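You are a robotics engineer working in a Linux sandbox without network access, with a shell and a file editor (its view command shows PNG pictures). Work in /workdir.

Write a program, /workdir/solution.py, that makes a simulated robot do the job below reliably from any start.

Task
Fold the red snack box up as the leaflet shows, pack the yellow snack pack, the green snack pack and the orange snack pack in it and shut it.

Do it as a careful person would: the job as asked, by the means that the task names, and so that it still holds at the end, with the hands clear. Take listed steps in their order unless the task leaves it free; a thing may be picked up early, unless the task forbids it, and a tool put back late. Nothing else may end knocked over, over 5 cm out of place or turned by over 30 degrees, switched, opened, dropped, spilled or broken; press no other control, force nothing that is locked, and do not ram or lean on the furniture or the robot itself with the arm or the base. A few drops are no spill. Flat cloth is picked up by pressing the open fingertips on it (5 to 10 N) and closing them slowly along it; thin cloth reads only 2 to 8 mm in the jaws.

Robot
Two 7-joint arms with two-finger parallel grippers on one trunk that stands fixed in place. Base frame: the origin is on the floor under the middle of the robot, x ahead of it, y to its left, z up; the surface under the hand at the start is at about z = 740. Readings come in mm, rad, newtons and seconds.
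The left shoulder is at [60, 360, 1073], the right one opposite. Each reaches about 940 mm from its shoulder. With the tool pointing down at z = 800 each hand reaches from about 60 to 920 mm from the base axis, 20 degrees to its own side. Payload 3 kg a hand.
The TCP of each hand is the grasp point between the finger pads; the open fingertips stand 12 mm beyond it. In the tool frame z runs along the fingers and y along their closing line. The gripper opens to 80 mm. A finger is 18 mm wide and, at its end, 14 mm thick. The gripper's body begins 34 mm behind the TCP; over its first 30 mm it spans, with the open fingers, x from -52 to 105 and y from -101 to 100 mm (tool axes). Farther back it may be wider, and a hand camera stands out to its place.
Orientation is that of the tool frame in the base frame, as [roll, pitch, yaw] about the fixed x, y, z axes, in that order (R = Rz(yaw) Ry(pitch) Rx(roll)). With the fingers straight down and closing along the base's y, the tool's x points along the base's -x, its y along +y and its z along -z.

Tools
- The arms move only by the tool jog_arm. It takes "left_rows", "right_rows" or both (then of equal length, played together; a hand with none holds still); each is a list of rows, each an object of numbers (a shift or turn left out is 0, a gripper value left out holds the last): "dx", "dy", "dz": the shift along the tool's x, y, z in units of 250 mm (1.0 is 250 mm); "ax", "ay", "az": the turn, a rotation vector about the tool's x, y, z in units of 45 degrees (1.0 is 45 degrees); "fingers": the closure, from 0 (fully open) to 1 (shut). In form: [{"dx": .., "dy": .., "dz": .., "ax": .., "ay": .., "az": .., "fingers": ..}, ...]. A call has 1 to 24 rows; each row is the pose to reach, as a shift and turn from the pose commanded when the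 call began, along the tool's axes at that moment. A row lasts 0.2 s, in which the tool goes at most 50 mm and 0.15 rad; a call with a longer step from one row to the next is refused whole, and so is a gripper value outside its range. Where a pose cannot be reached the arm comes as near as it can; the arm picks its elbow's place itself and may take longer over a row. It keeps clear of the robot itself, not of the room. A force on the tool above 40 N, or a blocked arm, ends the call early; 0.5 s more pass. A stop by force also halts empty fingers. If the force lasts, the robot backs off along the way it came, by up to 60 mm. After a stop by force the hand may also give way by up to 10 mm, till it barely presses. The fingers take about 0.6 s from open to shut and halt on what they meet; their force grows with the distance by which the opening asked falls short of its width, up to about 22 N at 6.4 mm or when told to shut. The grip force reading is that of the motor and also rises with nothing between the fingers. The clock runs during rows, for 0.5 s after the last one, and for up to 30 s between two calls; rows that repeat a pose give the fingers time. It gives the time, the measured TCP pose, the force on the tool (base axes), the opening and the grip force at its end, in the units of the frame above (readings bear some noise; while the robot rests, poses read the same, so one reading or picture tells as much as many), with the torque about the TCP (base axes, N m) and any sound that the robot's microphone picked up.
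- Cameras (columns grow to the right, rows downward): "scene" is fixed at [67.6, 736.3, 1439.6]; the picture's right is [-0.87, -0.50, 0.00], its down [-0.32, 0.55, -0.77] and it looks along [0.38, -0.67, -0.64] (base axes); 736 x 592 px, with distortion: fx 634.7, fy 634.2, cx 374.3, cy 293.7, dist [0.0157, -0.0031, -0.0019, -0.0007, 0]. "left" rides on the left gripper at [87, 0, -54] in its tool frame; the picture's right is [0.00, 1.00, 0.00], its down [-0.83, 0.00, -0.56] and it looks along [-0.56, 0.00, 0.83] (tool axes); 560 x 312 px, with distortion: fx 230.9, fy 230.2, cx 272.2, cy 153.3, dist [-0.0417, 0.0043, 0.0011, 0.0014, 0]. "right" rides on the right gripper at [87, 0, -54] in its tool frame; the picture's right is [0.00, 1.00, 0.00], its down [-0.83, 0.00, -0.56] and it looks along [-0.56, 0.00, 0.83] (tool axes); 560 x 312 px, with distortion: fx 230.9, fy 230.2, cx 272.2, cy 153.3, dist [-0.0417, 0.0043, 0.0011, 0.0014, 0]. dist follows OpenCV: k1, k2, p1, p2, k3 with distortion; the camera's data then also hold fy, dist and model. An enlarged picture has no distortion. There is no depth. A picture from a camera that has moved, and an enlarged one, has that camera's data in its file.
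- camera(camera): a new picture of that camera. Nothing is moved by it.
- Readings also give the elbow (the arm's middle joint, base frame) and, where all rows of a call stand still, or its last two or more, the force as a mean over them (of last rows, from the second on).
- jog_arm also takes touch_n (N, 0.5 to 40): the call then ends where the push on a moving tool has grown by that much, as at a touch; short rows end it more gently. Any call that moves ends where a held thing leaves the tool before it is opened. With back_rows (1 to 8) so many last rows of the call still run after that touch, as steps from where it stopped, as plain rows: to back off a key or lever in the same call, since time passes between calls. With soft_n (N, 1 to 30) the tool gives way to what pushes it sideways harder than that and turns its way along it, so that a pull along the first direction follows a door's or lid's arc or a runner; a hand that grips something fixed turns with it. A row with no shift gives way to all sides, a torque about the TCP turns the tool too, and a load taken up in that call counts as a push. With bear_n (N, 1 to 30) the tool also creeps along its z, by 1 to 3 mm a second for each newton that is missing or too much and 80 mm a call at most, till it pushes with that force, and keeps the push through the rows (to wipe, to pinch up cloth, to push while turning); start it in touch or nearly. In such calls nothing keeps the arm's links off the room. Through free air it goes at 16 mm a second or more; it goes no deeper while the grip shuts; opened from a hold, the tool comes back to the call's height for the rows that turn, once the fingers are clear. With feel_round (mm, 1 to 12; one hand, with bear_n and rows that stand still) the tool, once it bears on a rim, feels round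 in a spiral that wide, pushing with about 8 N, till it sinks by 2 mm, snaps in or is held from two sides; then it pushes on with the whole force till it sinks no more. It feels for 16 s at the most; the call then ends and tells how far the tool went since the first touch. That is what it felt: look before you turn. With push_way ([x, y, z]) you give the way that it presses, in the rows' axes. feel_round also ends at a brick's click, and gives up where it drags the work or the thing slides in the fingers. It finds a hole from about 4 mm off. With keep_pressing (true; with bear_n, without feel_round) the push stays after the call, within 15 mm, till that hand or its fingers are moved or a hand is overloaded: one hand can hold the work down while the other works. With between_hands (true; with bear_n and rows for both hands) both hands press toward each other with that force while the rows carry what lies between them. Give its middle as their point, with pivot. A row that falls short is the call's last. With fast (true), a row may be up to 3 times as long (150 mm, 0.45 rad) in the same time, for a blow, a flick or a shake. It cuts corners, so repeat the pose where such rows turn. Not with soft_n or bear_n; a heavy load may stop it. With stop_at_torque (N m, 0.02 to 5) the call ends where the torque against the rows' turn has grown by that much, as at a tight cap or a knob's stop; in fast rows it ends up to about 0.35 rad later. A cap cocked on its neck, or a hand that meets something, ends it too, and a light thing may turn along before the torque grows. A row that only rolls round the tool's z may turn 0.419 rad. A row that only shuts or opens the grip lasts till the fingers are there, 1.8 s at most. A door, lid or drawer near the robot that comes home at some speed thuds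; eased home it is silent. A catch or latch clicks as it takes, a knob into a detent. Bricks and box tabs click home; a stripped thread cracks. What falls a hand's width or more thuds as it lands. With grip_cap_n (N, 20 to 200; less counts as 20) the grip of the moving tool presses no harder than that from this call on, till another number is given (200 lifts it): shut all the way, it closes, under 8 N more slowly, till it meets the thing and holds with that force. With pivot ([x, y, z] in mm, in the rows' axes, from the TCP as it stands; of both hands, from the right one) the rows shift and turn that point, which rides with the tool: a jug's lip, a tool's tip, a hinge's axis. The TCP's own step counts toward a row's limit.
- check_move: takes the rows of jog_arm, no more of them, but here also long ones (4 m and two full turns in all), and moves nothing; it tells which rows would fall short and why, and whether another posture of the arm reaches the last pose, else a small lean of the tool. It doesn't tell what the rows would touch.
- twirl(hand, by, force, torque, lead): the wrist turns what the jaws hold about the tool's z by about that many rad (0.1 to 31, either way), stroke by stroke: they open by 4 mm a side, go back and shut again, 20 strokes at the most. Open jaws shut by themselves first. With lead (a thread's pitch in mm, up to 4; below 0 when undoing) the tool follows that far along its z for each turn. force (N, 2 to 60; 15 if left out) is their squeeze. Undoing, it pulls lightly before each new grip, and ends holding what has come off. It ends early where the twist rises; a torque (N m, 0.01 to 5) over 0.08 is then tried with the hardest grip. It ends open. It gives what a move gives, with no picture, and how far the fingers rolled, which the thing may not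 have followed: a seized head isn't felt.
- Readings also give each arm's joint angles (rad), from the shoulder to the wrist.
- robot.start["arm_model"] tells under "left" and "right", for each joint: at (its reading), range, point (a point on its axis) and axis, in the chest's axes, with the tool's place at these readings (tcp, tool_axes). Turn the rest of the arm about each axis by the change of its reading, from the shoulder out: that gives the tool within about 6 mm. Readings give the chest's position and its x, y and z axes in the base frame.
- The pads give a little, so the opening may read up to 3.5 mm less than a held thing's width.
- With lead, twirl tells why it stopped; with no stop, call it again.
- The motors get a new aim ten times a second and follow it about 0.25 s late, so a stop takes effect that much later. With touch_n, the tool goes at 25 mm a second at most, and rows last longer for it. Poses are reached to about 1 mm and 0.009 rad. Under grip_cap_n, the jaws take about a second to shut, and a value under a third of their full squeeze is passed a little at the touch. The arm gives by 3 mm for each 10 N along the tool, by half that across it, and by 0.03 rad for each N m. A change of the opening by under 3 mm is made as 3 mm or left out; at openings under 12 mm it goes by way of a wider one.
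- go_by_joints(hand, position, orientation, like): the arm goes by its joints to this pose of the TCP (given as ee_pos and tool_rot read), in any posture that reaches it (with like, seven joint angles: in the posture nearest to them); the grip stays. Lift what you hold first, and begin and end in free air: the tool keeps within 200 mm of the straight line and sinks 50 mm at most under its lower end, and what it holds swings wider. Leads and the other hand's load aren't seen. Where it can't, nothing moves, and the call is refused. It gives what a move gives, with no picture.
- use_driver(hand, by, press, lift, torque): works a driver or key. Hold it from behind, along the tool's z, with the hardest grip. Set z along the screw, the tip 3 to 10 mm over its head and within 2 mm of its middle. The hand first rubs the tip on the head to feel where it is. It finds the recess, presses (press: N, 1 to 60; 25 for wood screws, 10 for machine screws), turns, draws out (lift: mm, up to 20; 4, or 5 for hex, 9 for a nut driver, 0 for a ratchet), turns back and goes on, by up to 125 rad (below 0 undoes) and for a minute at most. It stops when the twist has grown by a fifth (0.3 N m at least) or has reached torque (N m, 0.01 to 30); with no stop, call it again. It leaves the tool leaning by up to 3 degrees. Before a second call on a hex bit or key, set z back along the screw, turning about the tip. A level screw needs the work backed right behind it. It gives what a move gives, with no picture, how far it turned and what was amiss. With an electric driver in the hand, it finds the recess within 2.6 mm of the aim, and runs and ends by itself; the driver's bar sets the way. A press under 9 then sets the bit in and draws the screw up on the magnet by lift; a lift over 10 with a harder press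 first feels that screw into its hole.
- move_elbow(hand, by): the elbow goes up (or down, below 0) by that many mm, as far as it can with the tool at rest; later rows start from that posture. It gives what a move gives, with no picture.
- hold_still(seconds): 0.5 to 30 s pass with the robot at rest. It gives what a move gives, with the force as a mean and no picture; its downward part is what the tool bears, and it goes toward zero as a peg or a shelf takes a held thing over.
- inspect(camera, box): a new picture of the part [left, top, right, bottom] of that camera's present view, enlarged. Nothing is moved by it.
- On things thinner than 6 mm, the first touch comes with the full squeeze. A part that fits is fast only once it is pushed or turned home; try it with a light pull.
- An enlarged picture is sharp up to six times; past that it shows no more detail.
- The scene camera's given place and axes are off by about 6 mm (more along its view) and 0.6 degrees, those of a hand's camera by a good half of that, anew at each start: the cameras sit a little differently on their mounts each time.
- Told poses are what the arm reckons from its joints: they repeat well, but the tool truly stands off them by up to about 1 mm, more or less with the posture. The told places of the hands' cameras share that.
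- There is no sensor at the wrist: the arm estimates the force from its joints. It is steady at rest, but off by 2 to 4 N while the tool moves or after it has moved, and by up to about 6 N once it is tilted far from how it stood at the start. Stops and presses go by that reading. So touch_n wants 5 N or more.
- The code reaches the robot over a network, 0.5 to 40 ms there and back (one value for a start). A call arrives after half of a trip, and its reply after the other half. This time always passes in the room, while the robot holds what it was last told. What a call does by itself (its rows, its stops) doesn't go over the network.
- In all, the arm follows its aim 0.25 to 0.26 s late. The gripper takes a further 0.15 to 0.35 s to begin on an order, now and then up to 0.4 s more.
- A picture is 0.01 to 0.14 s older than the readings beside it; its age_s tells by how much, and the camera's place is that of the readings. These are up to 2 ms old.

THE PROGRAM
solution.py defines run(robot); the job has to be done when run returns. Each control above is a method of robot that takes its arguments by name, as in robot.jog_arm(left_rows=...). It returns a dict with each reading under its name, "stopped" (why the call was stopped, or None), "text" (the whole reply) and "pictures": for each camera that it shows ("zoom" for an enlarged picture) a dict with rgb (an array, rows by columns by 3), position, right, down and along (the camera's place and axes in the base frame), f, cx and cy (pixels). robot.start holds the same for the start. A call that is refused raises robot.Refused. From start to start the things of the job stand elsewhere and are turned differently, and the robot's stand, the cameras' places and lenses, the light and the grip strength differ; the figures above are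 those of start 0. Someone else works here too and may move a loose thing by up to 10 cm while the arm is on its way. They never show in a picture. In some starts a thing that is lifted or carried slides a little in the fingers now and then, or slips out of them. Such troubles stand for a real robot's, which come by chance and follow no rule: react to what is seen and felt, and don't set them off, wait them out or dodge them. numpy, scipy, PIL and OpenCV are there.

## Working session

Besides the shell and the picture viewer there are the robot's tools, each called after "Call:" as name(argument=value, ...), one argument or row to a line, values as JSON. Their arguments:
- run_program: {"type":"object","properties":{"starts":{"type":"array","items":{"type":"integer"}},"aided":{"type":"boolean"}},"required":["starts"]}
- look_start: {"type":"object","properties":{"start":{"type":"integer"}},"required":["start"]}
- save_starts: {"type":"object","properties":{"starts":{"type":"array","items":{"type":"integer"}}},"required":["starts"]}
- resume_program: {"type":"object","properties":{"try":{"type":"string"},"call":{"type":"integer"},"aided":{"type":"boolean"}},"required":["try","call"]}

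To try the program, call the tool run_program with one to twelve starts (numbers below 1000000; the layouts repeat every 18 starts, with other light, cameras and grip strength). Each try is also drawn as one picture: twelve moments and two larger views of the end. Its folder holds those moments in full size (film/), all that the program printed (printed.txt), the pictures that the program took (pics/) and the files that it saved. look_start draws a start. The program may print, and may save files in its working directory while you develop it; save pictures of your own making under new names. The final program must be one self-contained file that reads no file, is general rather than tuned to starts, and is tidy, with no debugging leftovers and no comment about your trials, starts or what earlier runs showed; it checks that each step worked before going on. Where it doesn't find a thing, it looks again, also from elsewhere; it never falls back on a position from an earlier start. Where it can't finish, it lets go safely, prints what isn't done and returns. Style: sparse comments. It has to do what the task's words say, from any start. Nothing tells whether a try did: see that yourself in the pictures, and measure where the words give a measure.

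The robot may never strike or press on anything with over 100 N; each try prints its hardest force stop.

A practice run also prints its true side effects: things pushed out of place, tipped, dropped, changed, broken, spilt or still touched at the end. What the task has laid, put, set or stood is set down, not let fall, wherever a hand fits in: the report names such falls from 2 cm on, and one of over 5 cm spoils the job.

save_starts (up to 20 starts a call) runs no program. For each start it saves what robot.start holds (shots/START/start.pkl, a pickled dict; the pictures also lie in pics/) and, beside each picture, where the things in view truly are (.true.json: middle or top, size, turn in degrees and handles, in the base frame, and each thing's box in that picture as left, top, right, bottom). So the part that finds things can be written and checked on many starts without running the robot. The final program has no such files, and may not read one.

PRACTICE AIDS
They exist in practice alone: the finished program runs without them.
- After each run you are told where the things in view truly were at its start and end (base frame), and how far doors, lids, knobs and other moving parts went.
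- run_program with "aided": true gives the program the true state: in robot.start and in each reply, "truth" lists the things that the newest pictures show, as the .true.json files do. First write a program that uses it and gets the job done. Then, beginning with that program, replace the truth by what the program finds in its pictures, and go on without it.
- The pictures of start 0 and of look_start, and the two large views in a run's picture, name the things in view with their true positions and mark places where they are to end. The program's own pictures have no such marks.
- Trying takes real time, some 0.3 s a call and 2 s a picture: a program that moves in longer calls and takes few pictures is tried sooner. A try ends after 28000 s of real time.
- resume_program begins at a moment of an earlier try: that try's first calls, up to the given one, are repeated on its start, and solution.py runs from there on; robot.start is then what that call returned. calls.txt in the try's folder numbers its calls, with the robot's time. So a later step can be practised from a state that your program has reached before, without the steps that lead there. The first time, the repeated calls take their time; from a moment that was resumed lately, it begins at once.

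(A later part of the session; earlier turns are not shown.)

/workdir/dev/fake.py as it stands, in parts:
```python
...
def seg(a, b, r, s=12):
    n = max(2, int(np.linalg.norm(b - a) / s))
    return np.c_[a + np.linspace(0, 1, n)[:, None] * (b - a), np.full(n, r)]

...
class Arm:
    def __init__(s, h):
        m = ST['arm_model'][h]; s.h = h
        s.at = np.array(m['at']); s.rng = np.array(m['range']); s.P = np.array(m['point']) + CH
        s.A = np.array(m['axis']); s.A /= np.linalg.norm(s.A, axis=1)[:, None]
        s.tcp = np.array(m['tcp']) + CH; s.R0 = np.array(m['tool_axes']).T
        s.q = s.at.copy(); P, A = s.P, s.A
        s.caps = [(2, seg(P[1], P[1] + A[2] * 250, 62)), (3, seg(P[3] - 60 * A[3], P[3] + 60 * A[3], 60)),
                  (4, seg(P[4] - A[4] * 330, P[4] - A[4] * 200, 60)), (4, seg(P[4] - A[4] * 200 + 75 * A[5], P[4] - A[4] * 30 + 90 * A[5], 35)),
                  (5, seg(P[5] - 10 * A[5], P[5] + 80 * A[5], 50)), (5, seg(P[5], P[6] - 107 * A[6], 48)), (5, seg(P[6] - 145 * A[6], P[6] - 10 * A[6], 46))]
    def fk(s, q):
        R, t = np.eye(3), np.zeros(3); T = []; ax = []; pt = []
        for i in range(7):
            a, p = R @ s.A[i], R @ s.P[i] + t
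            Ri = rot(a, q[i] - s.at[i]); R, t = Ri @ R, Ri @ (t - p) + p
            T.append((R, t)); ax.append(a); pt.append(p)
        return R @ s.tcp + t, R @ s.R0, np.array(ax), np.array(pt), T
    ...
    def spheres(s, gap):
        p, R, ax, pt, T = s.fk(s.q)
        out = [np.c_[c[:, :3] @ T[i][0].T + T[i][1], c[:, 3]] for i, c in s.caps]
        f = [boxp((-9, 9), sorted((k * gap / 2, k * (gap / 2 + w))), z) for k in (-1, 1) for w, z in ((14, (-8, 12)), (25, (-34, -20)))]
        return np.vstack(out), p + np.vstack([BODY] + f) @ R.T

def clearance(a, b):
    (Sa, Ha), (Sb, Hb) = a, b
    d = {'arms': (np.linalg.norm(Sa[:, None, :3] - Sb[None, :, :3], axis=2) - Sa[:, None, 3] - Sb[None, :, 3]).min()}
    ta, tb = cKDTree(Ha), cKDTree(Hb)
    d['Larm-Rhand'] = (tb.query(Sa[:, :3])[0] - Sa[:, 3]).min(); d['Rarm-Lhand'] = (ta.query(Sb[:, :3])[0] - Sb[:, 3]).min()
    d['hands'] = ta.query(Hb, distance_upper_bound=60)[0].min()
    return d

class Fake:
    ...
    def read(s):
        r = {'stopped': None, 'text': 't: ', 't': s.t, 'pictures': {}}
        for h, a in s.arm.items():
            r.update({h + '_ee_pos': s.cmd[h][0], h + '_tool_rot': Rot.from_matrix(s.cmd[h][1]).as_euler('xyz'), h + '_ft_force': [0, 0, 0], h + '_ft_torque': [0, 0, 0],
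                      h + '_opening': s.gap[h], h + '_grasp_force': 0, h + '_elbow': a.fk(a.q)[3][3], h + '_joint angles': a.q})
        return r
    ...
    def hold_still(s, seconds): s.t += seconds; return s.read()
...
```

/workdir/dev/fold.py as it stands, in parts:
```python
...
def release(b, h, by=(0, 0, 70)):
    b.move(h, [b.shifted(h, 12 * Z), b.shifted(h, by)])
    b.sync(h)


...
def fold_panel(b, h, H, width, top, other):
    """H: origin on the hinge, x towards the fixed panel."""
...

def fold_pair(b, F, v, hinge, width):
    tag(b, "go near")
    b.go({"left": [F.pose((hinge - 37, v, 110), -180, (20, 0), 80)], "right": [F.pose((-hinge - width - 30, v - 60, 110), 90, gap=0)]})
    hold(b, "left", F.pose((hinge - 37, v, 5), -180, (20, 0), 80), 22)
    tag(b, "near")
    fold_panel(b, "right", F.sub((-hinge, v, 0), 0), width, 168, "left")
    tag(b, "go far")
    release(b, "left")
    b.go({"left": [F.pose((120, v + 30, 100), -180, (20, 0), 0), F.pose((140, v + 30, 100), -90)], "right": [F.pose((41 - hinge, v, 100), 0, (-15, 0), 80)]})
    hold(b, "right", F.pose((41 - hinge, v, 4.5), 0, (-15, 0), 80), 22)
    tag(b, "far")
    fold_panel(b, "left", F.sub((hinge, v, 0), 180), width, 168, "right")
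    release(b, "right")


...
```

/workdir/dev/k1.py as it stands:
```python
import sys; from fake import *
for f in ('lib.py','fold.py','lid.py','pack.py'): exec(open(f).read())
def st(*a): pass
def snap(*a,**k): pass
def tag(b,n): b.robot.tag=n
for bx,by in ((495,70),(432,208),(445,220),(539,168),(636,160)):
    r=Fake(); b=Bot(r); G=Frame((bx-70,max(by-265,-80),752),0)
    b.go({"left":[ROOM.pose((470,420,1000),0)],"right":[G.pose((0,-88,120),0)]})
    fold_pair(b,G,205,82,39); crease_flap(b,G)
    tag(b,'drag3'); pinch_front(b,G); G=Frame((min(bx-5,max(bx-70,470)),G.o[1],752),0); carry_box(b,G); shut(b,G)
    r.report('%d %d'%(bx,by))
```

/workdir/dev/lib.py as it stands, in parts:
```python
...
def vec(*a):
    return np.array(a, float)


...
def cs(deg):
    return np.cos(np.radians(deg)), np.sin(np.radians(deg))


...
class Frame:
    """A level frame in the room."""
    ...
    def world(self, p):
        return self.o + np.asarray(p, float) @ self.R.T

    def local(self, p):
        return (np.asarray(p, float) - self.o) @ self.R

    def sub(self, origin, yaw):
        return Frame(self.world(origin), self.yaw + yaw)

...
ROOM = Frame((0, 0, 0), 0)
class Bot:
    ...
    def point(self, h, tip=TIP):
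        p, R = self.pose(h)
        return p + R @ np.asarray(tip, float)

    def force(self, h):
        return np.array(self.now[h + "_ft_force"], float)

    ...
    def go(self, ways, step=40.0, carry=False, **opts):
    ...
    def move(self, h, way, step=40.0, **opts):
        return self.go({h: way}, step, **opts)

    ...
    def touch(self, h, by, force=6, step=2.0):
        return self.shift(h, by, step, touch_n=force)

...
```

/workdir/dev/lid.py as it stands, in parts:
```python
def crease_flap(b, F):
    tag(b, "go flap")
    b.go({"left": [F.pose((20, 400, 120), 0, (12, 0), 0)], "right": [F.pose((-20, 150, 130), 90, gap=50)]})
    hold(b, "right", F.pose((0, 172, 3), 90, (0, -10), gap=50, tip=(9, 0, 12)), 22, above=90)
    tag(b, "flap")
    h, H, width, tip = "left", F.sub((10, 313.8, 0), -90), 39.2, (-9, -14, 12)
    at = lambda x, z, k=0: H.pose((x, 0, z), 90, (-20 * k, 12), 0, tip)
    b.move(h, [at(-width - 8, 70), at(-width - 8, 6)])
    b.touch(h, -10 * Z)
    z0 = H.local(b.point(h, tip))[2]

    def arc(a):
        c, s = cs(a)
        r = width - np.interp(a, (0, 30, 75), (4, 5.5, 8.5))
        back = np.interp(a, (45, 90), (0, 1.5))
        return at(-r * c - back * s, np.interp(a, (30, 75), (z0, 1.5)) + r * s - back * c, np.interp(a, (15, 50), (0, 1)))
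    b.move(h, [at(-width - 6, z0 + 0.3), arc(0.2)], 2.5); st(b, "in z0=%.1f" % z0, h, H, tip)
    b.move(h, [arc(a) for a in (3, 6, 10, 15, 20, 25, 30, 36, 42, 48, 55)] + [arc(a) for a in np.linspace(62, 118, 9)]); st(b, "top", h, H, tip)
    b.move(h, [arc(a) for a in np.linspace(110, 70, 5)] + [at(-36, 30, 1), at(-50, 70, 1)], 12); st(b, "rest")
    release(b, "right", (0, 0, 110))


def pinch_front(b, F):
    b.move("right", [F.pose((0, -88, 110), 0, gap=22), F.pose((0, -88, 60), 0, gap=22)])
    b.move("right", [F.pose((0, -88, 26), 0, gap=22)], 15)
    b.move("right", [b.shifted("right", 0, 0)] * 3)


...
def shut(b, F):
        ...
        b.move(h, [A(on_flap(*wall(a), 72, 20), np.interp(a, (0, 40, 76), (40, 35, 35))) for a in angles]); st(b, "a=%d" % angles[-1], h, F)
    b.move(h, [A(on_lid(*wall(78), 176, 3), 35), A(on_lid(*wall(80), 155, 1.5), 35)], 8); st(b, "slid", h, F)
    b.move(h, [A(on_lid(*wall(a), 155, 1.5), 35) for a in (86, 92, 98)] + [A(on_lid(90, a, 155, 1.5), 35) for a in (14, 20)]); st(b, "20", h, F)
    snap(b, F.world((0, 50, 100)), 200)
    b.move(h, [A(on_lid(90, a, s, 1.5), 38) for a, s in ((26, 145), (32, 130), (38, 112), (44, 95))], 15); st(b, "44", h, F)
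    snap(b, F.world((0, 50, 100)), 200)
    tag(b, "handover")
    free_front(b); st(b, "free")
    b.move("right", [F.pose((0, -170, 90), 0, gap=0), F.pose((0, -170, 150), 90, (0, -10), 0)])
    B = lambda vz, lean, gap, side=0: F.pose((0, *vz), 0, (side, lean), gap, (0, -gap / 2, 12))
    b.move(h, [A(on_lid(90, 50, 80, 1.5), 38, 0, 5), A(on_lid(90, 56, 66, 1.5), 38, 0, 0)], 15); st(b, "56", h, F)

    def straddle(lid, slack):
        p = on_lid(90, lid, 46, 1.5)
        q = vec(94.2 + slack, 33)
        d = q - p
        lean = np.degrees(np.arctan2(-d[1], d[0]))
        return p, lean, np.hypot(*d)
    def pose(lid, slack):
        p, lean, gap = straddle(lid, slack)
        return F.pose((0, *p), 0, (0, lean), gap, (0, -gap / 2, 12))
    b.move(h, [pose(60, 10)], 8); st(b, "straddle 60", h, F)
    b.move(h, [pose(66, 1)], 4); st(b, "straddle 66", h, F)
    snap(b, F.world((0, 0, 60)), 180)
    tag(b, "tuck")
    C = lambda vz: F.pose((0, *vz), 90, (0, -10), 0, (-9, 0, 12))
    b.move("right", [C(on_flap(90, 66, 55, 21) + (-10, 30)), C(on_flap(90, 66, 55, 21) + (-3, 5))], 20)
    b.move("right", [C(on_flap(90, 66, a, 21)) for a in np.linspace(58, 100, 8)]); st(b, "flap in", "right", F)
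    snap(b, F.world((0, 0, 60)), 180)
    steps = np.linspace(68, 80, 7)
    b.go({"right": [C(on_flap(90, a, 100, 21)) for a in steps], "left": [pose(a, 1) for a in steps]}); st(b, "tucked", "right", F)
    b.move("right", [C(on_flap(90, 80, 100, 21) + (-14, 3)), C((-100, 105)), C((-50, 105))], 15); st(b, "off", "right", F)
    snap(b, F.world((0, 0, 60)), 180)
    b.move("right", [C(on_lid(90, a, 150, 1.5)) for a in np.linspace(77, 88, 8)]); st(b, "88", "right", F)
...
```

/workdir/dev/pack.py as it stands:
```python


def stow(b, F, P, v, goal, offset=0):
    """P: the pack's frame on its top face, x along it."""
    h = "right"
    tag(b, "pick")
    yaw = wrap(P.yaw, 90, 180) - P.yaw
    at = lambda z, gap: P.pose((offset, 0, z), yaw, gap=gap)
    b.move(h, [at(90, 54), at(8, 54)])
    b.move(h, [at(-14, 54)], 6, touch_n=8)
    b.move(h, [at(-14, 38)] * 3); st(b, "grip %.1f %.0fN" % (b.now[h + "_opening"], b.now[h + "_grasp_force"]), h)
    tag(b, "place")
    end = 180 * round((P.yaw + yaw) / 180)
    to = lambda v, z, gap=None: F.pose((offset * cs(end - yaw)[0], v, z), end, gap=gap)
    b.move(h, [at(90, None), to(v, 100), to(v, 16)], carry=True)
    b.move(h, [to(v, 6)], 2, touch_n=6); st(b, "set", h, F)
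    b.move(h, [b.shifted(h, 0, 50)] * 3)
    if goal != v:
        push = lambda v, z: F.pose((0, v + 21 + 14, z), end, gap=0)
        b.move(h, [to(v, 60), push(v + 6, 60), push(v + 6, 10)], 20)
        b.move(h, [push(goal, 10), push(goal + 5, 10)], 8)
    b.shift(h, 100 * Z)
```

View /workdir/runs/038_start4/film.png

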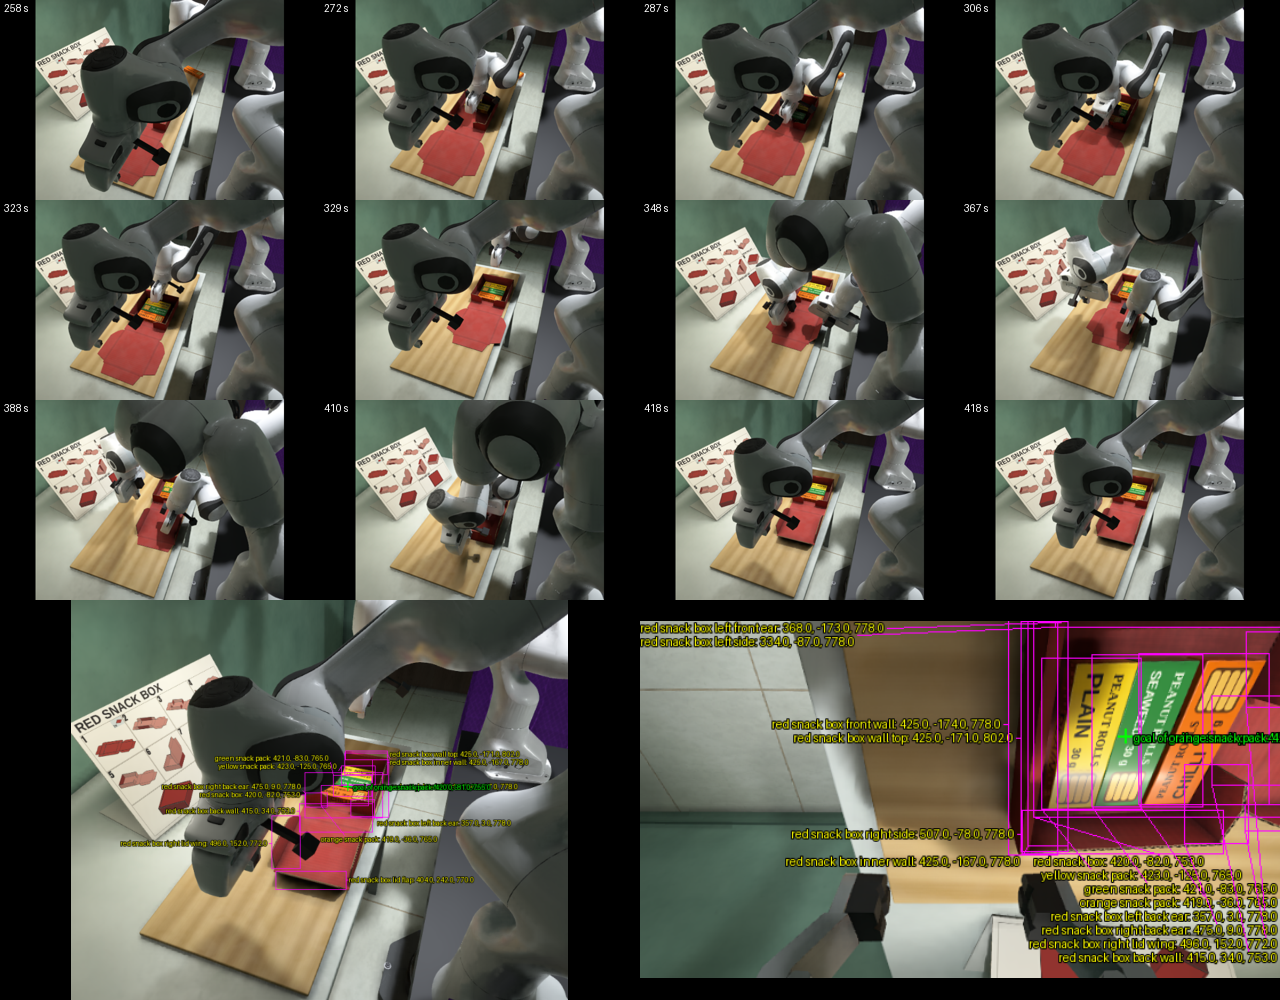

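```bash
cd /workdir && grep -h -E "^(in z0|up hold|115 hold|in t|arc )" runs/02[0-9]_start*/printed.txt runs/03[0-7]_start*/printed.txt | cut -c1-170 | head -60; cat dev/fold_t.py | head -60
```

```text
in z0=-5.8 t=26 [-46.5   0.4  -5.6] F[-6.  -1.6  0.2] box 459,81,753 y-2 t0 
in z0=-5.7 t=25 [-46.8   0.7  -5.2] F[-5.9  0.5  1.6] box 459,81,753 y-2 t0 
in z0=0.6 t=54 [-47.8  -0.6   1.7] F[10.1 -1.4 -2.4] box 466,81,753 y-1 t0 fS=3
in z0=-3.7 hold[-3.4  3.4 21.1] t=25 [-46.3   0.4  -3.3] F[-5.4  0.1  0. ] box 460,81,753 y-2 t0 
up hold[ 2.1  0.5 20.8] t=27 [-35.2   0.5  25.7] F[-9.   1.2 -3.9] box 463,81,756 y-2 t2 nS=27 fS=2
in z0=0.3 hold[-5.7 -6.4 21. ] t=50 [-48.1  -0.9   2.1] F[10.4 -0.1 -3.1] box 461,82,753 y-2 t0 nS=75 fS=3 nFE=-12 nBE=-12
up hold[-7.  -3.4 22.1] t=52 [-35.3  -1.7  30.6] F[ 8.4 -1.1  0.6] box 461,83,753 y-2 t0 nS=75 fS=40 nFE=-12 nBE=-12
in z0=-3.8 hold[-4.5  2.6 22.1] t=25 [-46.    1.   -3.6] F[-3.8  0.6  0.6] box 460,81,753 y-2 t0 
up hold[ 1.8 -0.3 19.9] t=27 [-34.    0.2  24.9] F[-8.2 -0.3 -3.8] box 464,80,754 y-2 t1 nS=30
in z0=0.5 hold[-3.2 -4.2 21.3] t=52 [-47.9  -0.4   1.4] F[10.4 -2.5 -0.1] box 462,81,753 y-2 t0 nS=83 fS=2 nFE=-22 nBE=-22
up hold[-4.3 -4.2 21.2] t=55 [-35.2  -0.5  31. ] F[ 8.1  0.1 -0.3] box 461,81,753 y-2 t0 nS=83 fS=40 nFE=-22 nBE=-22
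in z0=-3.9 hold[-2.7  2.8 20.8] t=25 [-46.4   0.8  -3.6] F[-5.4 -1.2  1.2] box 460,81,753 y-2 t0 
up hold[ 3.3 -3.  18.7] t=27 [-34.5   0.5  24.9] F[-8.2  0.3 -3.1] box 463,80,755 y-2 t1 nS=29
in z0=-4.1 hold[-6.1 -5.  21.2] t=54 [-47.9  -0.   -2. ] F[ 9.7 -0.9 -2.9] box 536,92,753 y6 t0 nS=42 fS=4
up hold[-7.1 -6.4 21.7] t=56 [-34.   -1.   26.6] F[ 7.2  0.3 -3.1] box 536,92,753 y6 t0 nS=42 fS=41
in z0=-3.5 hold[-3.3  2.2 20. ] t=25 [-46.2   9.5  -2.8] F[-4.4 -0.6  1.3] box 460,81,753 y-2 t0 
up hold[ 0.8  0.3 21.5] t=27 [-26.8   9.5  33.1] F[-7.4  0.3 -2.4] box 463,81,753 y-2 t0 nS=46
115 hold[ 0.9 -0.1 21.4] t=30 [14.4  9.4 39. ] F[-6.9 -0.3 -0.6] box 463,81,753 y-2 t0 nS=106
in z0=0.5 hold[-4.5 -7.5 23. ] t=53 [-47.6   8.7   1.8] F[ 6.9 -2.1 -2.5] box 462,82,753 y-2 t0 nS=89 fS=3 nFE=-33 nBE=-30
up hold[-4.4 -6.  22.8] t=56 [-28.8   8.   37.3] F[ 8.1 -0.1  2.7] box 462,83,753 y-2 t0 nS=89 fS=51 nFE=-33 nBE=-30
115 hold[-4.3 -5.9 22.9] t=59 [14.8  8.3 38.5] F[ 3.5 -0.6  1.8] box 462,83,753 y-2 t0 nS=89 fS=113 nFE=-33 nBE=-30
in t=163 [ -11.6 -207.9    0.5] F[-2.3 -8.9  1.7] box 464,83,753 y-2 t0 nFE=73 fFE=72 nBE=74 fBE=74
arc 18 t=164 [ -12.1 -201.1   27. ] F[-1.  -4.1  0.5] box 464,83,753 y-2 t0 nFE=73 fFE=72 nBE=74 fBE=74 FW=11 WT=8 IW=7
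arc 55 t=167 [ -11.4 -157.6   69.1] F[-1.6 -3.7 -0.6] box 464,83,753 y-2 t0 nFE=76 fFE=76 nBE=74 fBE=74 FW=46 WT=10 IW=9
in t=200 [ -11.5 -207.4    0.6] F[-2.2 -9.1  1.6] box 464,83,753 y-2 t0 nFE=90 fFE=89 nBE=89 fBE=89
arc 18 t=202 [ -11.9 -200.9   26.6] F[-3.5 -6.1 -0.6] box 464,84,753 y-2 t0 nFE=90 fFE=89 nBE=89 fBE=89 FW=9 WT=8 IW=7
arc 55 t=204 [ -11.5 -156.7   69.2] F[-1.8 -4.9  1.2] box 464,84,753 y-2 t0 nFE=90 fFE=89 nBE=89 fBE=89 FW=26 WT=41 IW=14
in t=200 [ -11.5 -207.2    0.8] F[ 1.  -9.4  3.3] box 464,83,753 y-2 t0 nFE=90 fFE=89 nBE=89 fBE=89
arc 18 t=201 [ -12.3 -200.7   26.6] F[-3.  -6.7  0.9] box 464,84,753 y-2 t0 nFE=90 fFE=89 nBE=89 fBE=89 FW=9 WT=9 IW=8
arc 55 t=204 [ -11.7 -156.7   68.8] F[-2.1 -3.6  1.8] box 464,84,753 y-2 t0 nFE=90 fFE=89 nBE=89 fBE=89 FW=26 WT=41 IW=14
in z0=146.4 t=277 [-24.1  85.4 146.4] F[-1.   1.1 -0.6] box 425,-39,753 y0 t0 nS=90 fS=90 nBE=89 fBE=89 IW=86
in z0=48.2 t=292 [ 86.4 -11.1  48. ] F[-2.4 -1.7 -0.2] box 426,-39,753 y0 t0 nS=90 fS=90 nBE=89 fBE=89 IW=86
in z0=0.6 t=306 [-40.6   0.6   0.3] F[ 0.6 15.9  3. ] box 426,-39,753 y0 t0 nS=90 fS=90 nBE=89 fBE=89 IW=86

OUTER = (0, 14, 12)


def hold(b, h, pose, force=28, above=60):
    p, R, gap = pose
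    b.move(h, [(p + above * Z, R, gap), (p + 7 * Z, R, gap)])
    b.touch(h, -16 * Z, 7, 3)
    b.move(h, [b.shifted(h, 0)] * 5, bear_n=force, keep_pressing=True, push_way=list(R.T @ -Z))


def release(b, h, by=(0, 0, 70)):
    b.move(h, [b.shifted(h, 12 * Z), b.shifted(h, by)])
    b.sync(h)


def drag(b, h, F, G):
    p, R, gap = F.pose((0, 0, 3), 0, gap=80)
    b.move(h, [(p + 60 * Z, R, gap), (p + 7 * Z, R, gap)])
    b.touch(h, -16 * Z, 7, 3)
    z = F.local(b.point(h))[2]
    b.move(h, [F.pose((0, 0, z - 3)), G.pose((0, 0, z - 3))], 10)
    b.shift(h, 60 * Z)


def fold_panel(b, h, H, width, yaw, top, other):
    """H: origin on the hinge, x towards the fixed panel."""
    tip = vec(0, 14 * np.sign(attitude(yaw)[0, 1]), 12)
    at = lambda x, z, lean=0: H.pose((x, 0, z), yaw, (-lean, 0), 0, tip)
    b.move(h, [at(-width - 8, 70), at(-width - 8, 6)])
    b.touch(h, -10 * Z)
    z0 = H.local(b.point(h, tip))[2]

    def arc(a):
        c, s = cs(a)
        r = width - np.interp(a, (0, 30, 75), (5, 5.5, 7.5))
        back = np.interp(a, (45, 90), (0, 1.5))
        return at(-r * c - back * s, np.interp(a, (30, 75), (z0, 1.5)) + r * s - back * c, np.interp(a, (15, 50, 110, 160), (0, 20, 20, 8)))
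    b.move(h, [at(-width - 6, z0 + 0.3), arc(0.2)], 2.5); st(b, "in z0=%.1f hold%s" % (z0, b.force(other)), h, H, tip)
    b.move(h, [arc(a) for a in (3, 6, 10, 15, 20, 25, 30, 36, 42)]); st(b, "up hold%s" % b.force(other), h, H, tip)
    b.move(h, [arc(a) for a in np.arange(48, 91, 7)]); st(b, "90 hold%s" % b.force(other), h, H, tip)
    b.move(h, [arc(a) for a in np.linspace(97, 125, 5)]); st(b, "125", h, H, tip)
    for a in (135, 145, 152, 159, 166, 166, 172):
        b.move(h, [arc(a)]); st(b, "%d cmd%s T%s" % (a, H.local(b.cmd[h][0] + b.cmd[h][1] @ tip), b.now[h + "_ft_torque"]), h, H, tip)
    snap(b, cam=h); snap(b, cam=other)
    b.move(h, [arc(a) for a in np.linspace(top, 70, 9)])
    b.shift(h, H.R @ vec(-5, 0, 60)); st(b, "rest")


def fold_sides(b):
    F = true_frame(b)
    b.move("left", [F.pose((50, 0, 100), -180, (20, 0), 80)])
    hold(b, "left", F.pose((50, 0, 5), -180, (20, 0), 80), 22)
    fold_panel(b, "right", true_frame(b).sub((-86.5, 0, 0), 0), 48.5, 90, 167, "left")
    release(b, "left")
    F = true_frame(b)
    b.go({"left": [F.pose((120, 30, 100), -180, (20, 0), 0), F.pose((140, 30, 100), -90)], "right": [F.pose((-45, 0, 100), 0, (-15, 0), 80)]})
    hold(b, "right", F.pose((-45, 0, 4.5), 0, (-15, 0), 80), 22)
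    fold_panel(b, "left", true_frame(b).sub((86.5, 0, 0), 180), 48.5, 90, 167, "right")
    release(b, "right")
```

```bash
cd /workdir/dev
cat > k2.py <<'E'
import sys; from fake import *
for f in ('lib.py','fold.py','lid.py','pack.py'): exec(open(f).read())
def st(b,t,*a):
    r=b.robot; S=[r.arm[h].spheres(r.gap[h]) for h in r.arm]
    d=cKDTree(S[1][1]).query(S[0][0][:,:3])[0]-S[0][0][:,3]; k=d.argmin()
    print(t,{k:round(v) for k,v in clearance(*S).items() if v<1e9}, k, G.local(S[0][0][k,:3]), np.degrees(r.arm['left'].q).round())
def snap(*a,**k): pass
def tag(b,n): b.robot.tag=n
r=Fake(); b=Bot(r); G=Frame((470,-80,752),0)
b.go({"left":[ROOM.pose((470,420,1000),0)],"right":[G.pose((0,-88,120),0)]})
pinch_front(b,G); shut(b,G)
E
python3 k2.py; grep -n "" ../runs/038_start4/calls.txt | sed -n '178,200p' | cut -c1-150
```

```text
on flap {'arms': 338, 'Larm-Rhand': 264, 'Rarm-Lhand': 323} 79 [-15.1 310.9 -12. ] [  3.  24.   0. 140.  63.  47. -54.]
a=40 {'arms': 249, 'Larm-Rhand': 195, 'Rarm-Lhand': 235} 79 [-15.  254.2 122.5] [ 11.   1.   0. 145.  51.  50. -28.]
a=76 {'arms': 119, 'Larm-Rhand': 84, 'Rarm-Lhand': 138} 79 [-15.  131.3 192.6] [ 26.  -3.  -0. 139.  51.  49. -10.]
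slid {'arms': 127, 'Larm-Rhand': 75, 'Rarm-Lhand': 129} 79 [-15.3 131.1 166.3] [ 27.   0.   0. 140.  53.  46. -14.]
20 {'arms': 30, 'Larm-Rhand': -13, 'Rarm-Lhand': 38} 79 [-15.   33.3 163.6] [ 37.   8.  -0. 131.  57.  41.  -7.]
44 {'arms': 31, 'Larm-Rhand': -39, 'Rarm-Lhand': 29, 'hands': 16} 79 [-15.   18.3  87.2] [ 39.  19.   0. 128.  71.  38. -21.]
free {'arms': 54, 'Larm-Rhand': -26, 'Rarm-Lhand': 29, 'hands': 5} 80 [-12.9  26.6  97.6] [ 39.  19.   0. 128.  71.  38. -21.]
56 {'arms': 174, 'Larm-Rhand': 163, 'Rarm-Lhand': 164} 38 [ -6.3  76.  111.1] [ 42.  21.   0. 130.  88.  27. -39.]
straddle 60 {'arms': 209, 'Larm-Rhand': 200, 'Rarm-Lhand': 203} 73 [-16.7 105.2 115.2] [ 38.  24.  -0. 130.  92.  30. -47.]
straddle 66 {'arms': 208, 'Larm-Rhand': 197, 'Rarm-Lhand': 200} 73 [-16.3 100.2 112.9] [ 38.  25.   0. 130.  93.  30. -48.]
flap in {'arms': 118, 'Larm-Rhand': 96, 'Rarm-Lhand': 99} 74 [-13.1  95.4 101.4] [ 38.  25.   0. 130.  93.  30. -48.]
tucked {'arms': 76, 'Larm-Rhand': 71, 'Rarm-Lhand': 77, 'hands': 55} 37 [-7.4 76.8 65.9] [ 42.  25.  -0. 129.  77.  22. -30.]
off {'arms': 76, 'Larm-Rhand': 65, 'Rarm-Lhand': 71, 'hands': 29} 38 [-12.   80.9  78.9] [ 42.  25.  -0. 129.  77.  22. -30.]
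88 {'arms': 58, 'Larm-Rhand': 49, 'Rarm-Lhand': 56, 'hands': 33} 38 [-12.   80.9  78.9] [ 42.  25.  -0. 129.  77.  22. -30.]
home {'arms': 56, 'Larm-Rhand': 47, 'Rarm-Lhand': 53, 'hands': 34} 37 [-7.4 76.8 65.9] [ 42.  25.  -0. 129.  77.  22. -30.]
left off {'arms': 152, 'Larm-Rhand': 157, 'Rarm-Lhand': 110} 79 [ -0.  175.  147.8] [ 27.  -2.  -0. 146.  52.  34. -17.]
right off {'arms': 198, 'Larm-Rhand': 160, 'Rarm-Lhand': 164} 79 [ -0.  175.  147.8] [ 27.  -2.  -0. 146.  52.  34. -17.]
178:178 329.3 s camera
179:179 334.6 s jog_arm
180:180 336.1 s jog_arm
181:181 337.6 s jog_arm
182:182 338.8 s jog_arm
183:183 340.4 s jog_arm
184:184 341.7 s jog_arm
185:185 343.2 s jog_arm
186:186 344.9 s jog_arm
187:187 347.8 s jog_arm
188:188 350.7 s jog_arm
189:189 353.0 s jog_arm
190:190 356.6 s hold_still
191:191 359.7 s jog_arm
192:192 361.0 s jog_arm
193:193 364.7 s jog_arm
194:194 365.8 s jog_arm
195:195 367.2 s jog_arm
196:196 368.7 s jog_arm
197:197 370.2 s jog_arm
198:198 371.7 s jog_arm
199:199 373.5 s jog_arm
200:200 376.2 s jog_arm
```

```bash
cd /workdir/dev && python3 -c "
from fake import *
np.set_printoptions(precision=1,suppress=True)
a=Arm('left')
print((a.P-a.tcp)@a.R0); print(a.A@a.R0); print(np.degrees(a.rng))
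for i,c in a.caps: print(i,len(c),((c[[0,-1],:3]-a.tcp)@a.R0),c[0,3])
"
```

```text
[[ 345.3  295.6   -3.9]
 [ 345.3  295.6   -3.9]
 [ 418.8  341.5 -307.8]
 [ 358.3  289.9 -330.2]
 [  68.9   54.8 -207. ]
 [  68.9   54.8 -207. ]
 [   0.     0.  -100. ]]
[[-0.  -0.   1. ]
 [-0.5  0.8 -0. ]
 [-0.2 -0.1  1. ]
 [-0.6  0.8 -0. ]
 [ 0.7  0.5 -0.5]
 [-0.6  0.8  0. ]
 [ 0.  -0.  -1. ]]
[[-164.  164.]
 [ -99.   99.]
 [-164.  164.]
 [   6.  174.]
 [-164.  164.]
 [ -33.  179.]
 [-209.  119.]]
2 20 [[345.3 295.6  -3.9]
 [287.1 259.3 236.5]] 62.0
3 9 [[ 396.7  243.9 -327.9]
 [ 319.9  336.  -332.5]] 60.0
4 10 [[-153.8 -122.5  -40. ]
 [ -66.1  -52.7 -105.8]] 60.0
4 14 [[-112.8    6.  -105.8]
 [  -7.4  109.1 -191.8]] 35.0
5 7 [[  75.1   47.  -207. ]
 [  19.1  117.4 -207. ]] 50.0
5 19 [[  68.9   54.8 -207. ]
 [   0.     0.     7. ]] 48.0
5 11 [[  0.   0.  45.]
 [  0.   0. -90.]] 46.0
```

```bash
cd /workdir/dev && python3 - <<'E'
s=open('fake.py').read()
a=s.index("        s.caps = [(2,"); b=s.index("    def fk(s, q):")
s=s[:a]+"""        x = s.R0[:, 0]
        s.caps = [(2, seg(P[1], P[2], 60)), (3, seg(P[3] - 60 * A[3], P[3] + 60 * A[3], 58)),
                  (4, seg(P[4] + A[4] * 384, P[4] + A[4] * 220, 56)), (4, seg(P[4] + A[4] * 220, P[4] + A[4] * 180 + 50 * A[5], 48)),
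                  (4, seg(P[4] + A[4] * 150 + 80 * A[5], P[4] + A[4] * 40 + 95 * A[5], 28)), (4, seg(P[5] + 55 * A[5], P[5] + 78 * A[5], 52)),
                  (5, seg(P[5], P[6] + 107 * A[6], 50)), (5, seg(P[6] + 140 * A[6], P[6] + 40 * A[6], 46)), (6, seg(P[6] + 24 * A[6], P[6] + 22 * A[6] + 70 * x, 22))]
"""+s[b:]
open('fake.py','w').write(s)
E
python3 k2.py | cut -c1-100; python3 k1.py
```

```text
on flap {'arms': 382, 'Larm-Rhand': 368, 'Rarm-Lhand': 298} 64 [-21.7 420.5 231.2] [  3.  24.   0. 1
a=40 {'arms': 337, 'Larm-Rhand': 326, 'Rarm-Lhand': 235} 78 [ 15.2 359.8 271.4] [ 11.   1.   0. 145.
a=76 {'arms': 231, 'Larm-Rhand': 257, 'Rarm-Lhand': 137} 78 [ 15.2 236.9 341.5] [ 26.  -3.  -0. 139.
slid {'arms': 224, 'Larm-Rhand': 239, 'Rarm-Lhand': 128} 78 [ 14.9 236.5 315.3] [ 27.   0.   0. 140.
20 {'arms': 131, 'Larm-Rhand': 169, 'Rarm-Lhand': 60} 78 [ 15.2 138.9 312.5] [ 37.   8.  -0. 131.  5
44 {'arms': 114, 'Larm-Rhand': 104, 'Rarm-Lhand': 51, 'hands': 16} 78 [ 14.7 131.6 230.4] [ 39.  19.
free {'arms': 111, 'Larm-Rhand': 84, 'Rarm-Lhand': 36, 'hands': 5} 78 [ 14.7 131.6 230.4] [ 39.  19.
56 {'arms': 172, 'Larm-Rhand': 223, 'Rarm-Lhand': 90} 78 [ -9.  142.5 199.8] [ 42.  21.   0. 130.  8
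straddle 60 {'arms': 198, 'Larm-Rhand': 251, 'Rarm-Lhand': 128} 64 [-60.  166.5 264.5] [ 38.  24.  -
straddle 66 {'arms': 195, 'Larm-Rhand': 248, 'Rarm-Lhand': 125} 64 [-58.7 163.3 261.7] [ 38.  25.   
flap in {'arms': 108, 'Larm-Rhand': 163, 'Rarm-Lhand': 20} 78 [ -0.  170.5 168.3] [ 38.  25.   0. 13
tucked {'arms': 83, 'Larm-Rhand': 154, 'Rarm-Lhand': 2, 'hands': 55} 78 [ -0.  144.9 179.3] [ 42.  2
off {'arms': 64, 'Larm-Rhand': 116, 'Rarm-Lhand': -11, 'hands': 29} 78 [ -0.  144.9 179.3] [ 42.  25
88 {'arms': 64, 'Larm-Rhand': 132, 'Rarm-Lhand': -10, 'hands': 33} 78 [ -0.  144.9 179.3] [ 42.  25.
home {'arms': 63, 'Larm-Rhand': 133, 'Rarm-Lhand': -12, 'hands': 34} 78 [ -0.  144.9 179.3] [ 42.  2
left off {'arms': 206, 'Larm-Rhand': 285, 'Rarm-Lhand': 109} 78 [ -0.1 265.  309.4] [ 27.  -2.  -0. 
right off {'arms': 206, 'Larm-Rhand': 257, 'Rarm-Lhand': 105} 78 [ -0.1 265.  309.4] [ 27.  -2.  -0.
495 70 [far: Rarm-Lhand 24] [go flap: Rarm-Lhand -4] [tuck: Rarm-Lhand -18]
432 208 [near: R q7 9] [far: Rarm-Lhand 23] [go flap: Rarm-Lhand 2] [flap: L q4 10] [tuck: Rarm-Lhand -15]
445 220 [far: Rarm-Lhand 23] [go flap: Rarm-Lhand -4] [tuck: Rarm-Lhand -15]
539 168 [go far: Rarm-Lhand 24] [far: Rarm-Lhand 25] [go flap: Rarm-Lhand -15] [flap: Rarm-Lhand 22] [tuck: Rarm-Lhand -18]
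636 160 [go far: Rarm-Lhand 13] [far: Rarm-Lhand 23] [go flap: Rarm-Lhand -41] [flap: Rarm-Lhand 1] [handover: Rarm-Lhand 22] [tuck: Rarm-Lhand -20]
```

```bash
cd /workdir/dev && python3 - <<'E'
s=open('fold.py').read()
a=s.index("def fold_panel("); b=s.index("def fold_pair(")
s=s[:a]+'''def fold_panel(b, h, H, width, top, other, side=0):
    """H: origin on the hinge, x towards the fixed panel."""
    tip = vec(-9, -14, 12)
    spin = 90 if top > 130 else 0

    def at(x, z, a=0):
        return H.pose((x, 9, z), 90 - spin * np.interp(a, (55, 115), (0, 1)), (-np.interp(a, (22, 50), (0, 20)), side), 0, tip)
    b.move(h, [at(-width - 8, 70), at(-width - 8, 6)])
    b.touch(h, -10 * Z)
    z0 = H.local(b.point(h, tip))[2]
    b.move(h, [at(-width - 6, z0 + 0.3), at(5 - width, z0 + 0.3)], 2.5); st(b, "in z0=%.1f hold%s" % (z0, b.force(other)), h, H, tip)
    b.move(h, [at((5 - width) * cs(a)[0], z0 + (width - 5) * cs(a)[1]) for a in (3, 6, 10, 15, 20, 26, 32, 38, 44, 50, 56)]); st(b, "up hold%s" % b.force(other), h, H, tip)
    b.move(h, [at(-width - 8, 0.75 * width), at(-width - 8, z0 + 2)], 12); st(b, "out")

    def arc(a):
        c, s = cs(a)
        back = np.interp(a, (20, 45, 70, 90, 130), (-4, -2, 1.5, 1.5, 0))
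        m, n = cs(np.interp(a, (22, 50, 70, 180), (90, 70, 70, 180)))
        return at(-width * c + 9 * m - back * n, max(z0 + 2, 1.5 + width * s - 9 * n - back * m), a)
    b.move(h, [arc(a) for a in range(18, 56, 5)], 5); st(b, "53 hold%s" % b.force(other), h, H, tip)
    b.move(h, [arc(a) for a in np.linspace(58, top, 20)]); st(b, "top T%s" % b.now[h + "_ft_torque"], h, H, tip)
    if spin:
        b.now.update(b.robot.hold_still(seconds=3)); st(b, "held", h, H, tip)
        b.move(h, [arc(a) for a in np.linspace(top, 115, 5)] + [at(-14, 42, 115), at(-20, 100, 115)], 12); st(b, "rest")
    else:
        b.move(h, [arc(a) for a in np.linspace(top, 70, 6)] + [at(-36, 30, 70), at(-50, 70, 70)], 12); st(b, "rest")


'''+s[b:]
open('fold.py','w').write(s)
s=open('lid.py').read()
a=s.index("    h, H, width, tip ="); b=s.index('    release(b, "right", (0, 0, 110))')
s=s[:a]+'''    fold_panel(b, "left", F.sub((1, 313.8, 0), -90), 39.2, 118, "right", 12)
'''+s[b:]
s=s.replace('''    b.go({"left": [F.pose((20, 400, 120), 0, (12, 0), 0)], "right": [F.pose((-20, 150, 130), 90, gap=50)]})''',
'''    b.go({"left": [F.pose((120, 400, 120), -180, (12, 0), 0)], "right": [F.pose((-20, 120, 130), 0, (0, -10), gap=50)]})
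    b.go({"left": [F.pose((20, 420, 120), 0, (12, 0), 0)], "right": [F.pose((0, 120, 130), 90, (0, -10), gap=50)]})''')
s=s.replace("C = lambda vz: F.pose((0, *vz), 90, (0, -10), 0, (-9, 0, 12))","C = lambda vz: F.pose((0, *vz), 90, (0, -25), 0, (-9, 0, 12))")
s=s.replace("F.pose((0, -170, 150), 90, (0, -10), 0)","F.pose((0, -170, 150), 90, (0, -25), 0)")
open('lid.py','w').write(s)
E
python3 k1.py
cat > e9.py <<'E'

def run(robot):
    b = Bot(robot)
    G = Frame((495 - 70, -80, 752), 0)
    fold_pair(b, G, 205, 82, 39)
    crease_flap(b, G)
    b.go({"right": [G.pose((0, -88, 150), 0)], "left": [G.pose((20, 450, 200), 0)]})
    snap(b, G.world((0, 150, 0)), 250); st(b, "end")
E
./build.sh lib.py dbg.py fold.py lid.py pack.py e9.py
```

```text
495 70 [far: Rarm-Lhand 22] [tuck: Rarm-Lhand -0]
432 208 [near: R q7 9] [far: Rarm-Lhand 19] [flap: L q4 10] [tuck: Rarm-Lhand -6]
445 220 [far: Rarm-Lhand 20] [tuck: Rarm-Lhand -6]
539 168 [go far: Rarm-Lhand 24] [far: Rarm-Lhand 24] [flap: Rarm-Lhand 21] [tuck: Rarm-Lhand -0]
636 160 [go far: Rarm-Lhand 13] [far: Rarm-Lhand 22] [go flap: Rarm-Lhand 19] [flap: Rarm-Lhand -4] [handover: Rarm-Lhand 22] [tuck: Rarm-Lhand 8]
```

Call:
resume_program(
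  try="038_start4",
  call=178,
  aided=true,
)

```text
start 4: the program ran to its end; ended at 438 s after 47 calls; force stops 0; side effects: none; picture: runs/039_start4/film.png
truly, at the start (base frame, mm): red snack box middle [495.0, 63.0, 753.0], turned 0.0 degrees; yellow snack pack middle [547.0, -252.0, 762.0], turned 86.0 degrees; red snack box inside top [495.0, 65.0, 755.0], turned 0.0 degrees; green snack pack middle [651.0, -264.0, 762.0], turned 78.0 degrees; orange snack pack middle [365.0, -304.0, 762.0], turned 155.0 degrees; red snack box left side middle [384.0, 63.0, 753.0], turned to 0.0 degrees (shut 90.0, open 0.0); order box board middle [495.0, 70.0, 746.0], turned -90.0 degrees; red snack box left back ear middle [384.0, 179.0, 753.0], turned to 0.0 degrees (shut 90.0, open 0.0); red snack box left front ear middle [384.0, -54.0, 753.0], turned to -0.0 degrees (shut 90.0, open 0.0); red snack box inner wall middle [495.0, -108.0, 753.0], turned to 0.0 degrees (shut 90.0, open 0.0); red snack box back wall middle [495.0, 180.0, 753.0], turned to -0.0 degrees (shut 90.0, open 0.0); red snack box front wall middle [495.0, -53.0, 753.0], turned to -0.0 degrees (shut 90.0, open 0.0); red snack box wall top middle [495.0, -81.0, 753.0], turned to -0.0 degrees (shut 90.0, open 0.0); red snack box right side middle [606.0, 64.0, 753.0], turned to 0.0 degrees (shut 90.0, open 0.0); red snack box left lid wing middle [394.0, 294.0, 753.0], turned to 0.0 degrees (shut 90.0, open 0.0); red snack box right back ear middle [606.0, 179.0, 753.0], turned to 0.0 degrees (shut 90.0, open 0.0)
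truly, at the end (base frame, mm): red snack box middle [428.0, -80.0, 753.0], turned 0.0 degrees; yellow snack pack middle [429.0, -122.0, 765.0], turned 0.0 degrees; red snack box inside top [428.0, -78.0, 755.0], turned 0.0 degrees; green snack pack middle [429.0, -80.0, 765.0], turned 0.0 degrees; orange snack pack middle [429.0, -33.0, 765.0], turned 179.0 degrees; red snack box wall top middle [428.0, -168.0, 802.0], turned to 93.1 degrees (shut 90.0, open 0.0); red snack box front wall middle [428.0, -172.0, 778.0], turned to 89.4 degrees (shut 90.0, open 0.0); red snack box inner wall middle [428.0, -164.0, 778.0], turned to 86.0 degrees (shut 90.0, open 0.0); red snack box left side middle [341.0, -80.0, 778.0], turned to 89.9 degrees (shut 90.0, open 0.0); red snack box right side middle [515.0, -80.0, 778.0], turned to 89.9 degrees (shut 90.0, open 0.0); red snack box left back ear middle [369.0, 9.0, 778.0], turned to 88.9 degrees (shut 90.0, open 0.0); red snack box lid flap middle [429.0, 244.0, 771.0], turned to 58.5 degrees (shut 90.0, open 0.0); red snack box right back ear middle [487.0, 9.0, 778.0], turned to 88.8 degrees (shut 90.0, open 0.0); red snack box back wall middle [428.0, 36.0, 753.0], turned to 0.0 degrees (shut 90.0, open 0.0); red snack box right lid wing middle [509.0, 151.0, 773.0], turned to 93.9 degrees (shut 90.0, open 0.0); order box board middle [495.0, 70.0, 746.0], turned -90.0 degrees
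truly, parts that move: red snack box left side turns from 90 (shut) to 0 (open) degrees: 0 at the start, 0 to 89.9 on the way, 89.9 at the end; red snack box left back ear turns from 90 (shut) to 0 (open) degrees: 0 at the start, 0 to 89 on the way, 88.9 at the end; red snack box left front ear turns from 90 (shut) to 0 (open) degrees: -0 at the start, -0 to -0 on the way, -0 at the end; red snack box inner wall turns from 90 (shut) to 0 (open) degrees: 0 at the start, 0 to 86.2 on the way, 86 at the end; red snack box back wall turns from 90 (shut) to 0 (open) degrees: -0 at the start, -0.1 to 0.2 on the way, 0 at the end; red snack box front wall turns from 90 (shut) to 0 (open) degrees: -0 at the start, -0 to 89.5 on the way, 89.4 at the end; red snack box wall top turns from 90 (shut) to 0 (open) degrees: -0 at the start, -0 to 94.4 on the way, 93.1 at the end; red snack box right side turns from 90 (shut) to 0 (open) degrees: 0 at the start, 0 to 89.9 on the way, 89.9 at the end
23.6] t=345 [-37.8   9.1  -4.7] F[-7.2 -0.2  0.3] box 426,-80,754 y0 t0 nS=90 fS=90 nBE=89 fBE=89 IW=86
up hold[ 1.4  2.2 21.6] t=348 [-23.5   8.3  22.3] F[-8.8 -3.5  0.4] box 429,-81,754 y0 t0 nS=90 fS=90 nBE=89 fBE=89 IW=86 nW=42
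out t=350 box 429,-81,754 y0 t0 nS=90 fS=90 nBE=89 fBE=89 IW=86 nW=17
   elbow t=352 right swing -26 at [  26. -110. 1280.]
53 hold[ 1.9  1.7 21.2] t=352 [-20.1   8.4  23.4] F[-6.5 -1.  -3.4] box 429,-81,754 y0 t0 nS=90 fS=90 nBE=89 fBE=89 IW=86 nW=46
top T[0.16, -0.11, -0.01] t=359 [31.1  9.5 13.1] F[ 0.2 -1.3 10.3] box 429,-81,753 y0 t0 nS=90 fS=90 nBE=89 fBE=89 IW=86 nW=160
held t=363 [31.   9.5 13. ] F[ 0. -1. 10.] box 429,-81,753 y0 t0 nS=90 fS=90 nBE=89 fBE=89 IW=86 nW=160
rest t=366 box 429,-81,754 y0 t0 nS=90 fS=90 nBE=89 fBE=89 IW=86 nW=92
in z0=0.4 hold[-8.9 -3.3 22. ] t=380 [-41.1   8.5   3.1] F[16.4  4.1 -0.5] box 427,-80,754 y0 t0 nS=90 fS=90 nBE=89 fBE=89 IW=86 nW=92 fW=5
up hold[-8.6 -3.1 21.4] t=382 [-24.3   8.7  31.8] F[9.7 1.7 4. ] box 427,-80,754 y0 t0 nS=90 fS=90 nBE=89 fBE=89 IW=86 nW=92 fW=54
out t=384 box 427,-80,754 y0 t0 nS=90 fS=90 nBE=89 fBE=89 nW=92 fW=24
53 hold[-8.5 -2.9 22.3] t=387 [-19.4   9.8  23.5] F[ 3.4  0.1 -4.8] box 427,-79,754 y0 t0 nS=90 fS=90 nBE=89 fBE=89 IW=86 nW=92 fW=57
   elbow t=392 left swing 24 at [ 311.  351. 1282.]
top T[-0.14, -0.22, 0.03] t=394 [27.  10.  13.1] F[ 0.2  3.  12.7] box 427,-79,753 y0 t0 nS=90 fS=90 nBE=89 fBE=89 IW=86 nW=92 fW=163
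held t=397 [27.  10.  12.9] F[ 0.4  2.5 12.1] box 427,-79,753 y0 t0 nS=90 fS=90 nBE=89 fBE=89 IW=86 nW=92 fW=164
rest t=400 box 427,-79,754 y0 t0 nS=90 fS=90 nBE=89 fBE=89 IW=86 nW=92 fW=94
   elbow t=410 left swing -1 at [ 136.  353. 1391.]
in z0=0.5 hold[-5.8 -5.1 21.8] t=419 [-39.6  10.1   0.9] F[-0.3 12.9  2.2] box 428,-80,753 y0 t0 nS=90 fS=90 nBE=89 fBE=89 IW=86 nW=92 fW=94
up hold[-5.2 -5.7 21.4] t=422 [-23.   10.2  31. ] F[-1.4 13.3  7.2] box 428,-80,753 y0 t0 nS=90 fS=90 nBE=89 fBE=89 IW=86 nW=92 fW=94 FL=50
out t=423 box 428,-80,753 y0 t0 nS=90 fS=90 nBE=89 fBE=89 IW=86 nW=92 fW=94 FL=21
53 hold[-5.1 -6.1 22.4] t=426 [-19.6   9.6  23.8] F[ 2.3  3.1 -5.4] box 428,-80,753 y0 t0 nS=90 fS=90 nBE=89 fBE=89 IW=86 nW=92 fW=94 FL=56
top T[0.14, 0.03, -0.09] t=430 [13.3  9.5 28.8] F[0.2 2.  2.2] box 428,-80,753 y0 t0 nS=90 fS=90 nBE=89 fBE=89 IW=86 nW=92 fW=94 FL=117
rest t=434 box 428,-80,753 y0 t0 nS=90 fS=90 nBE=89 fBE=89 IW=86 nW=92 fW=94 FL=58
end t=438 box 428,-80,753 y0 t0 nS=90 fS=90 nBE=89 fBE=89 FW=89 WT=93 IW=86 fW=94 FL=58
```

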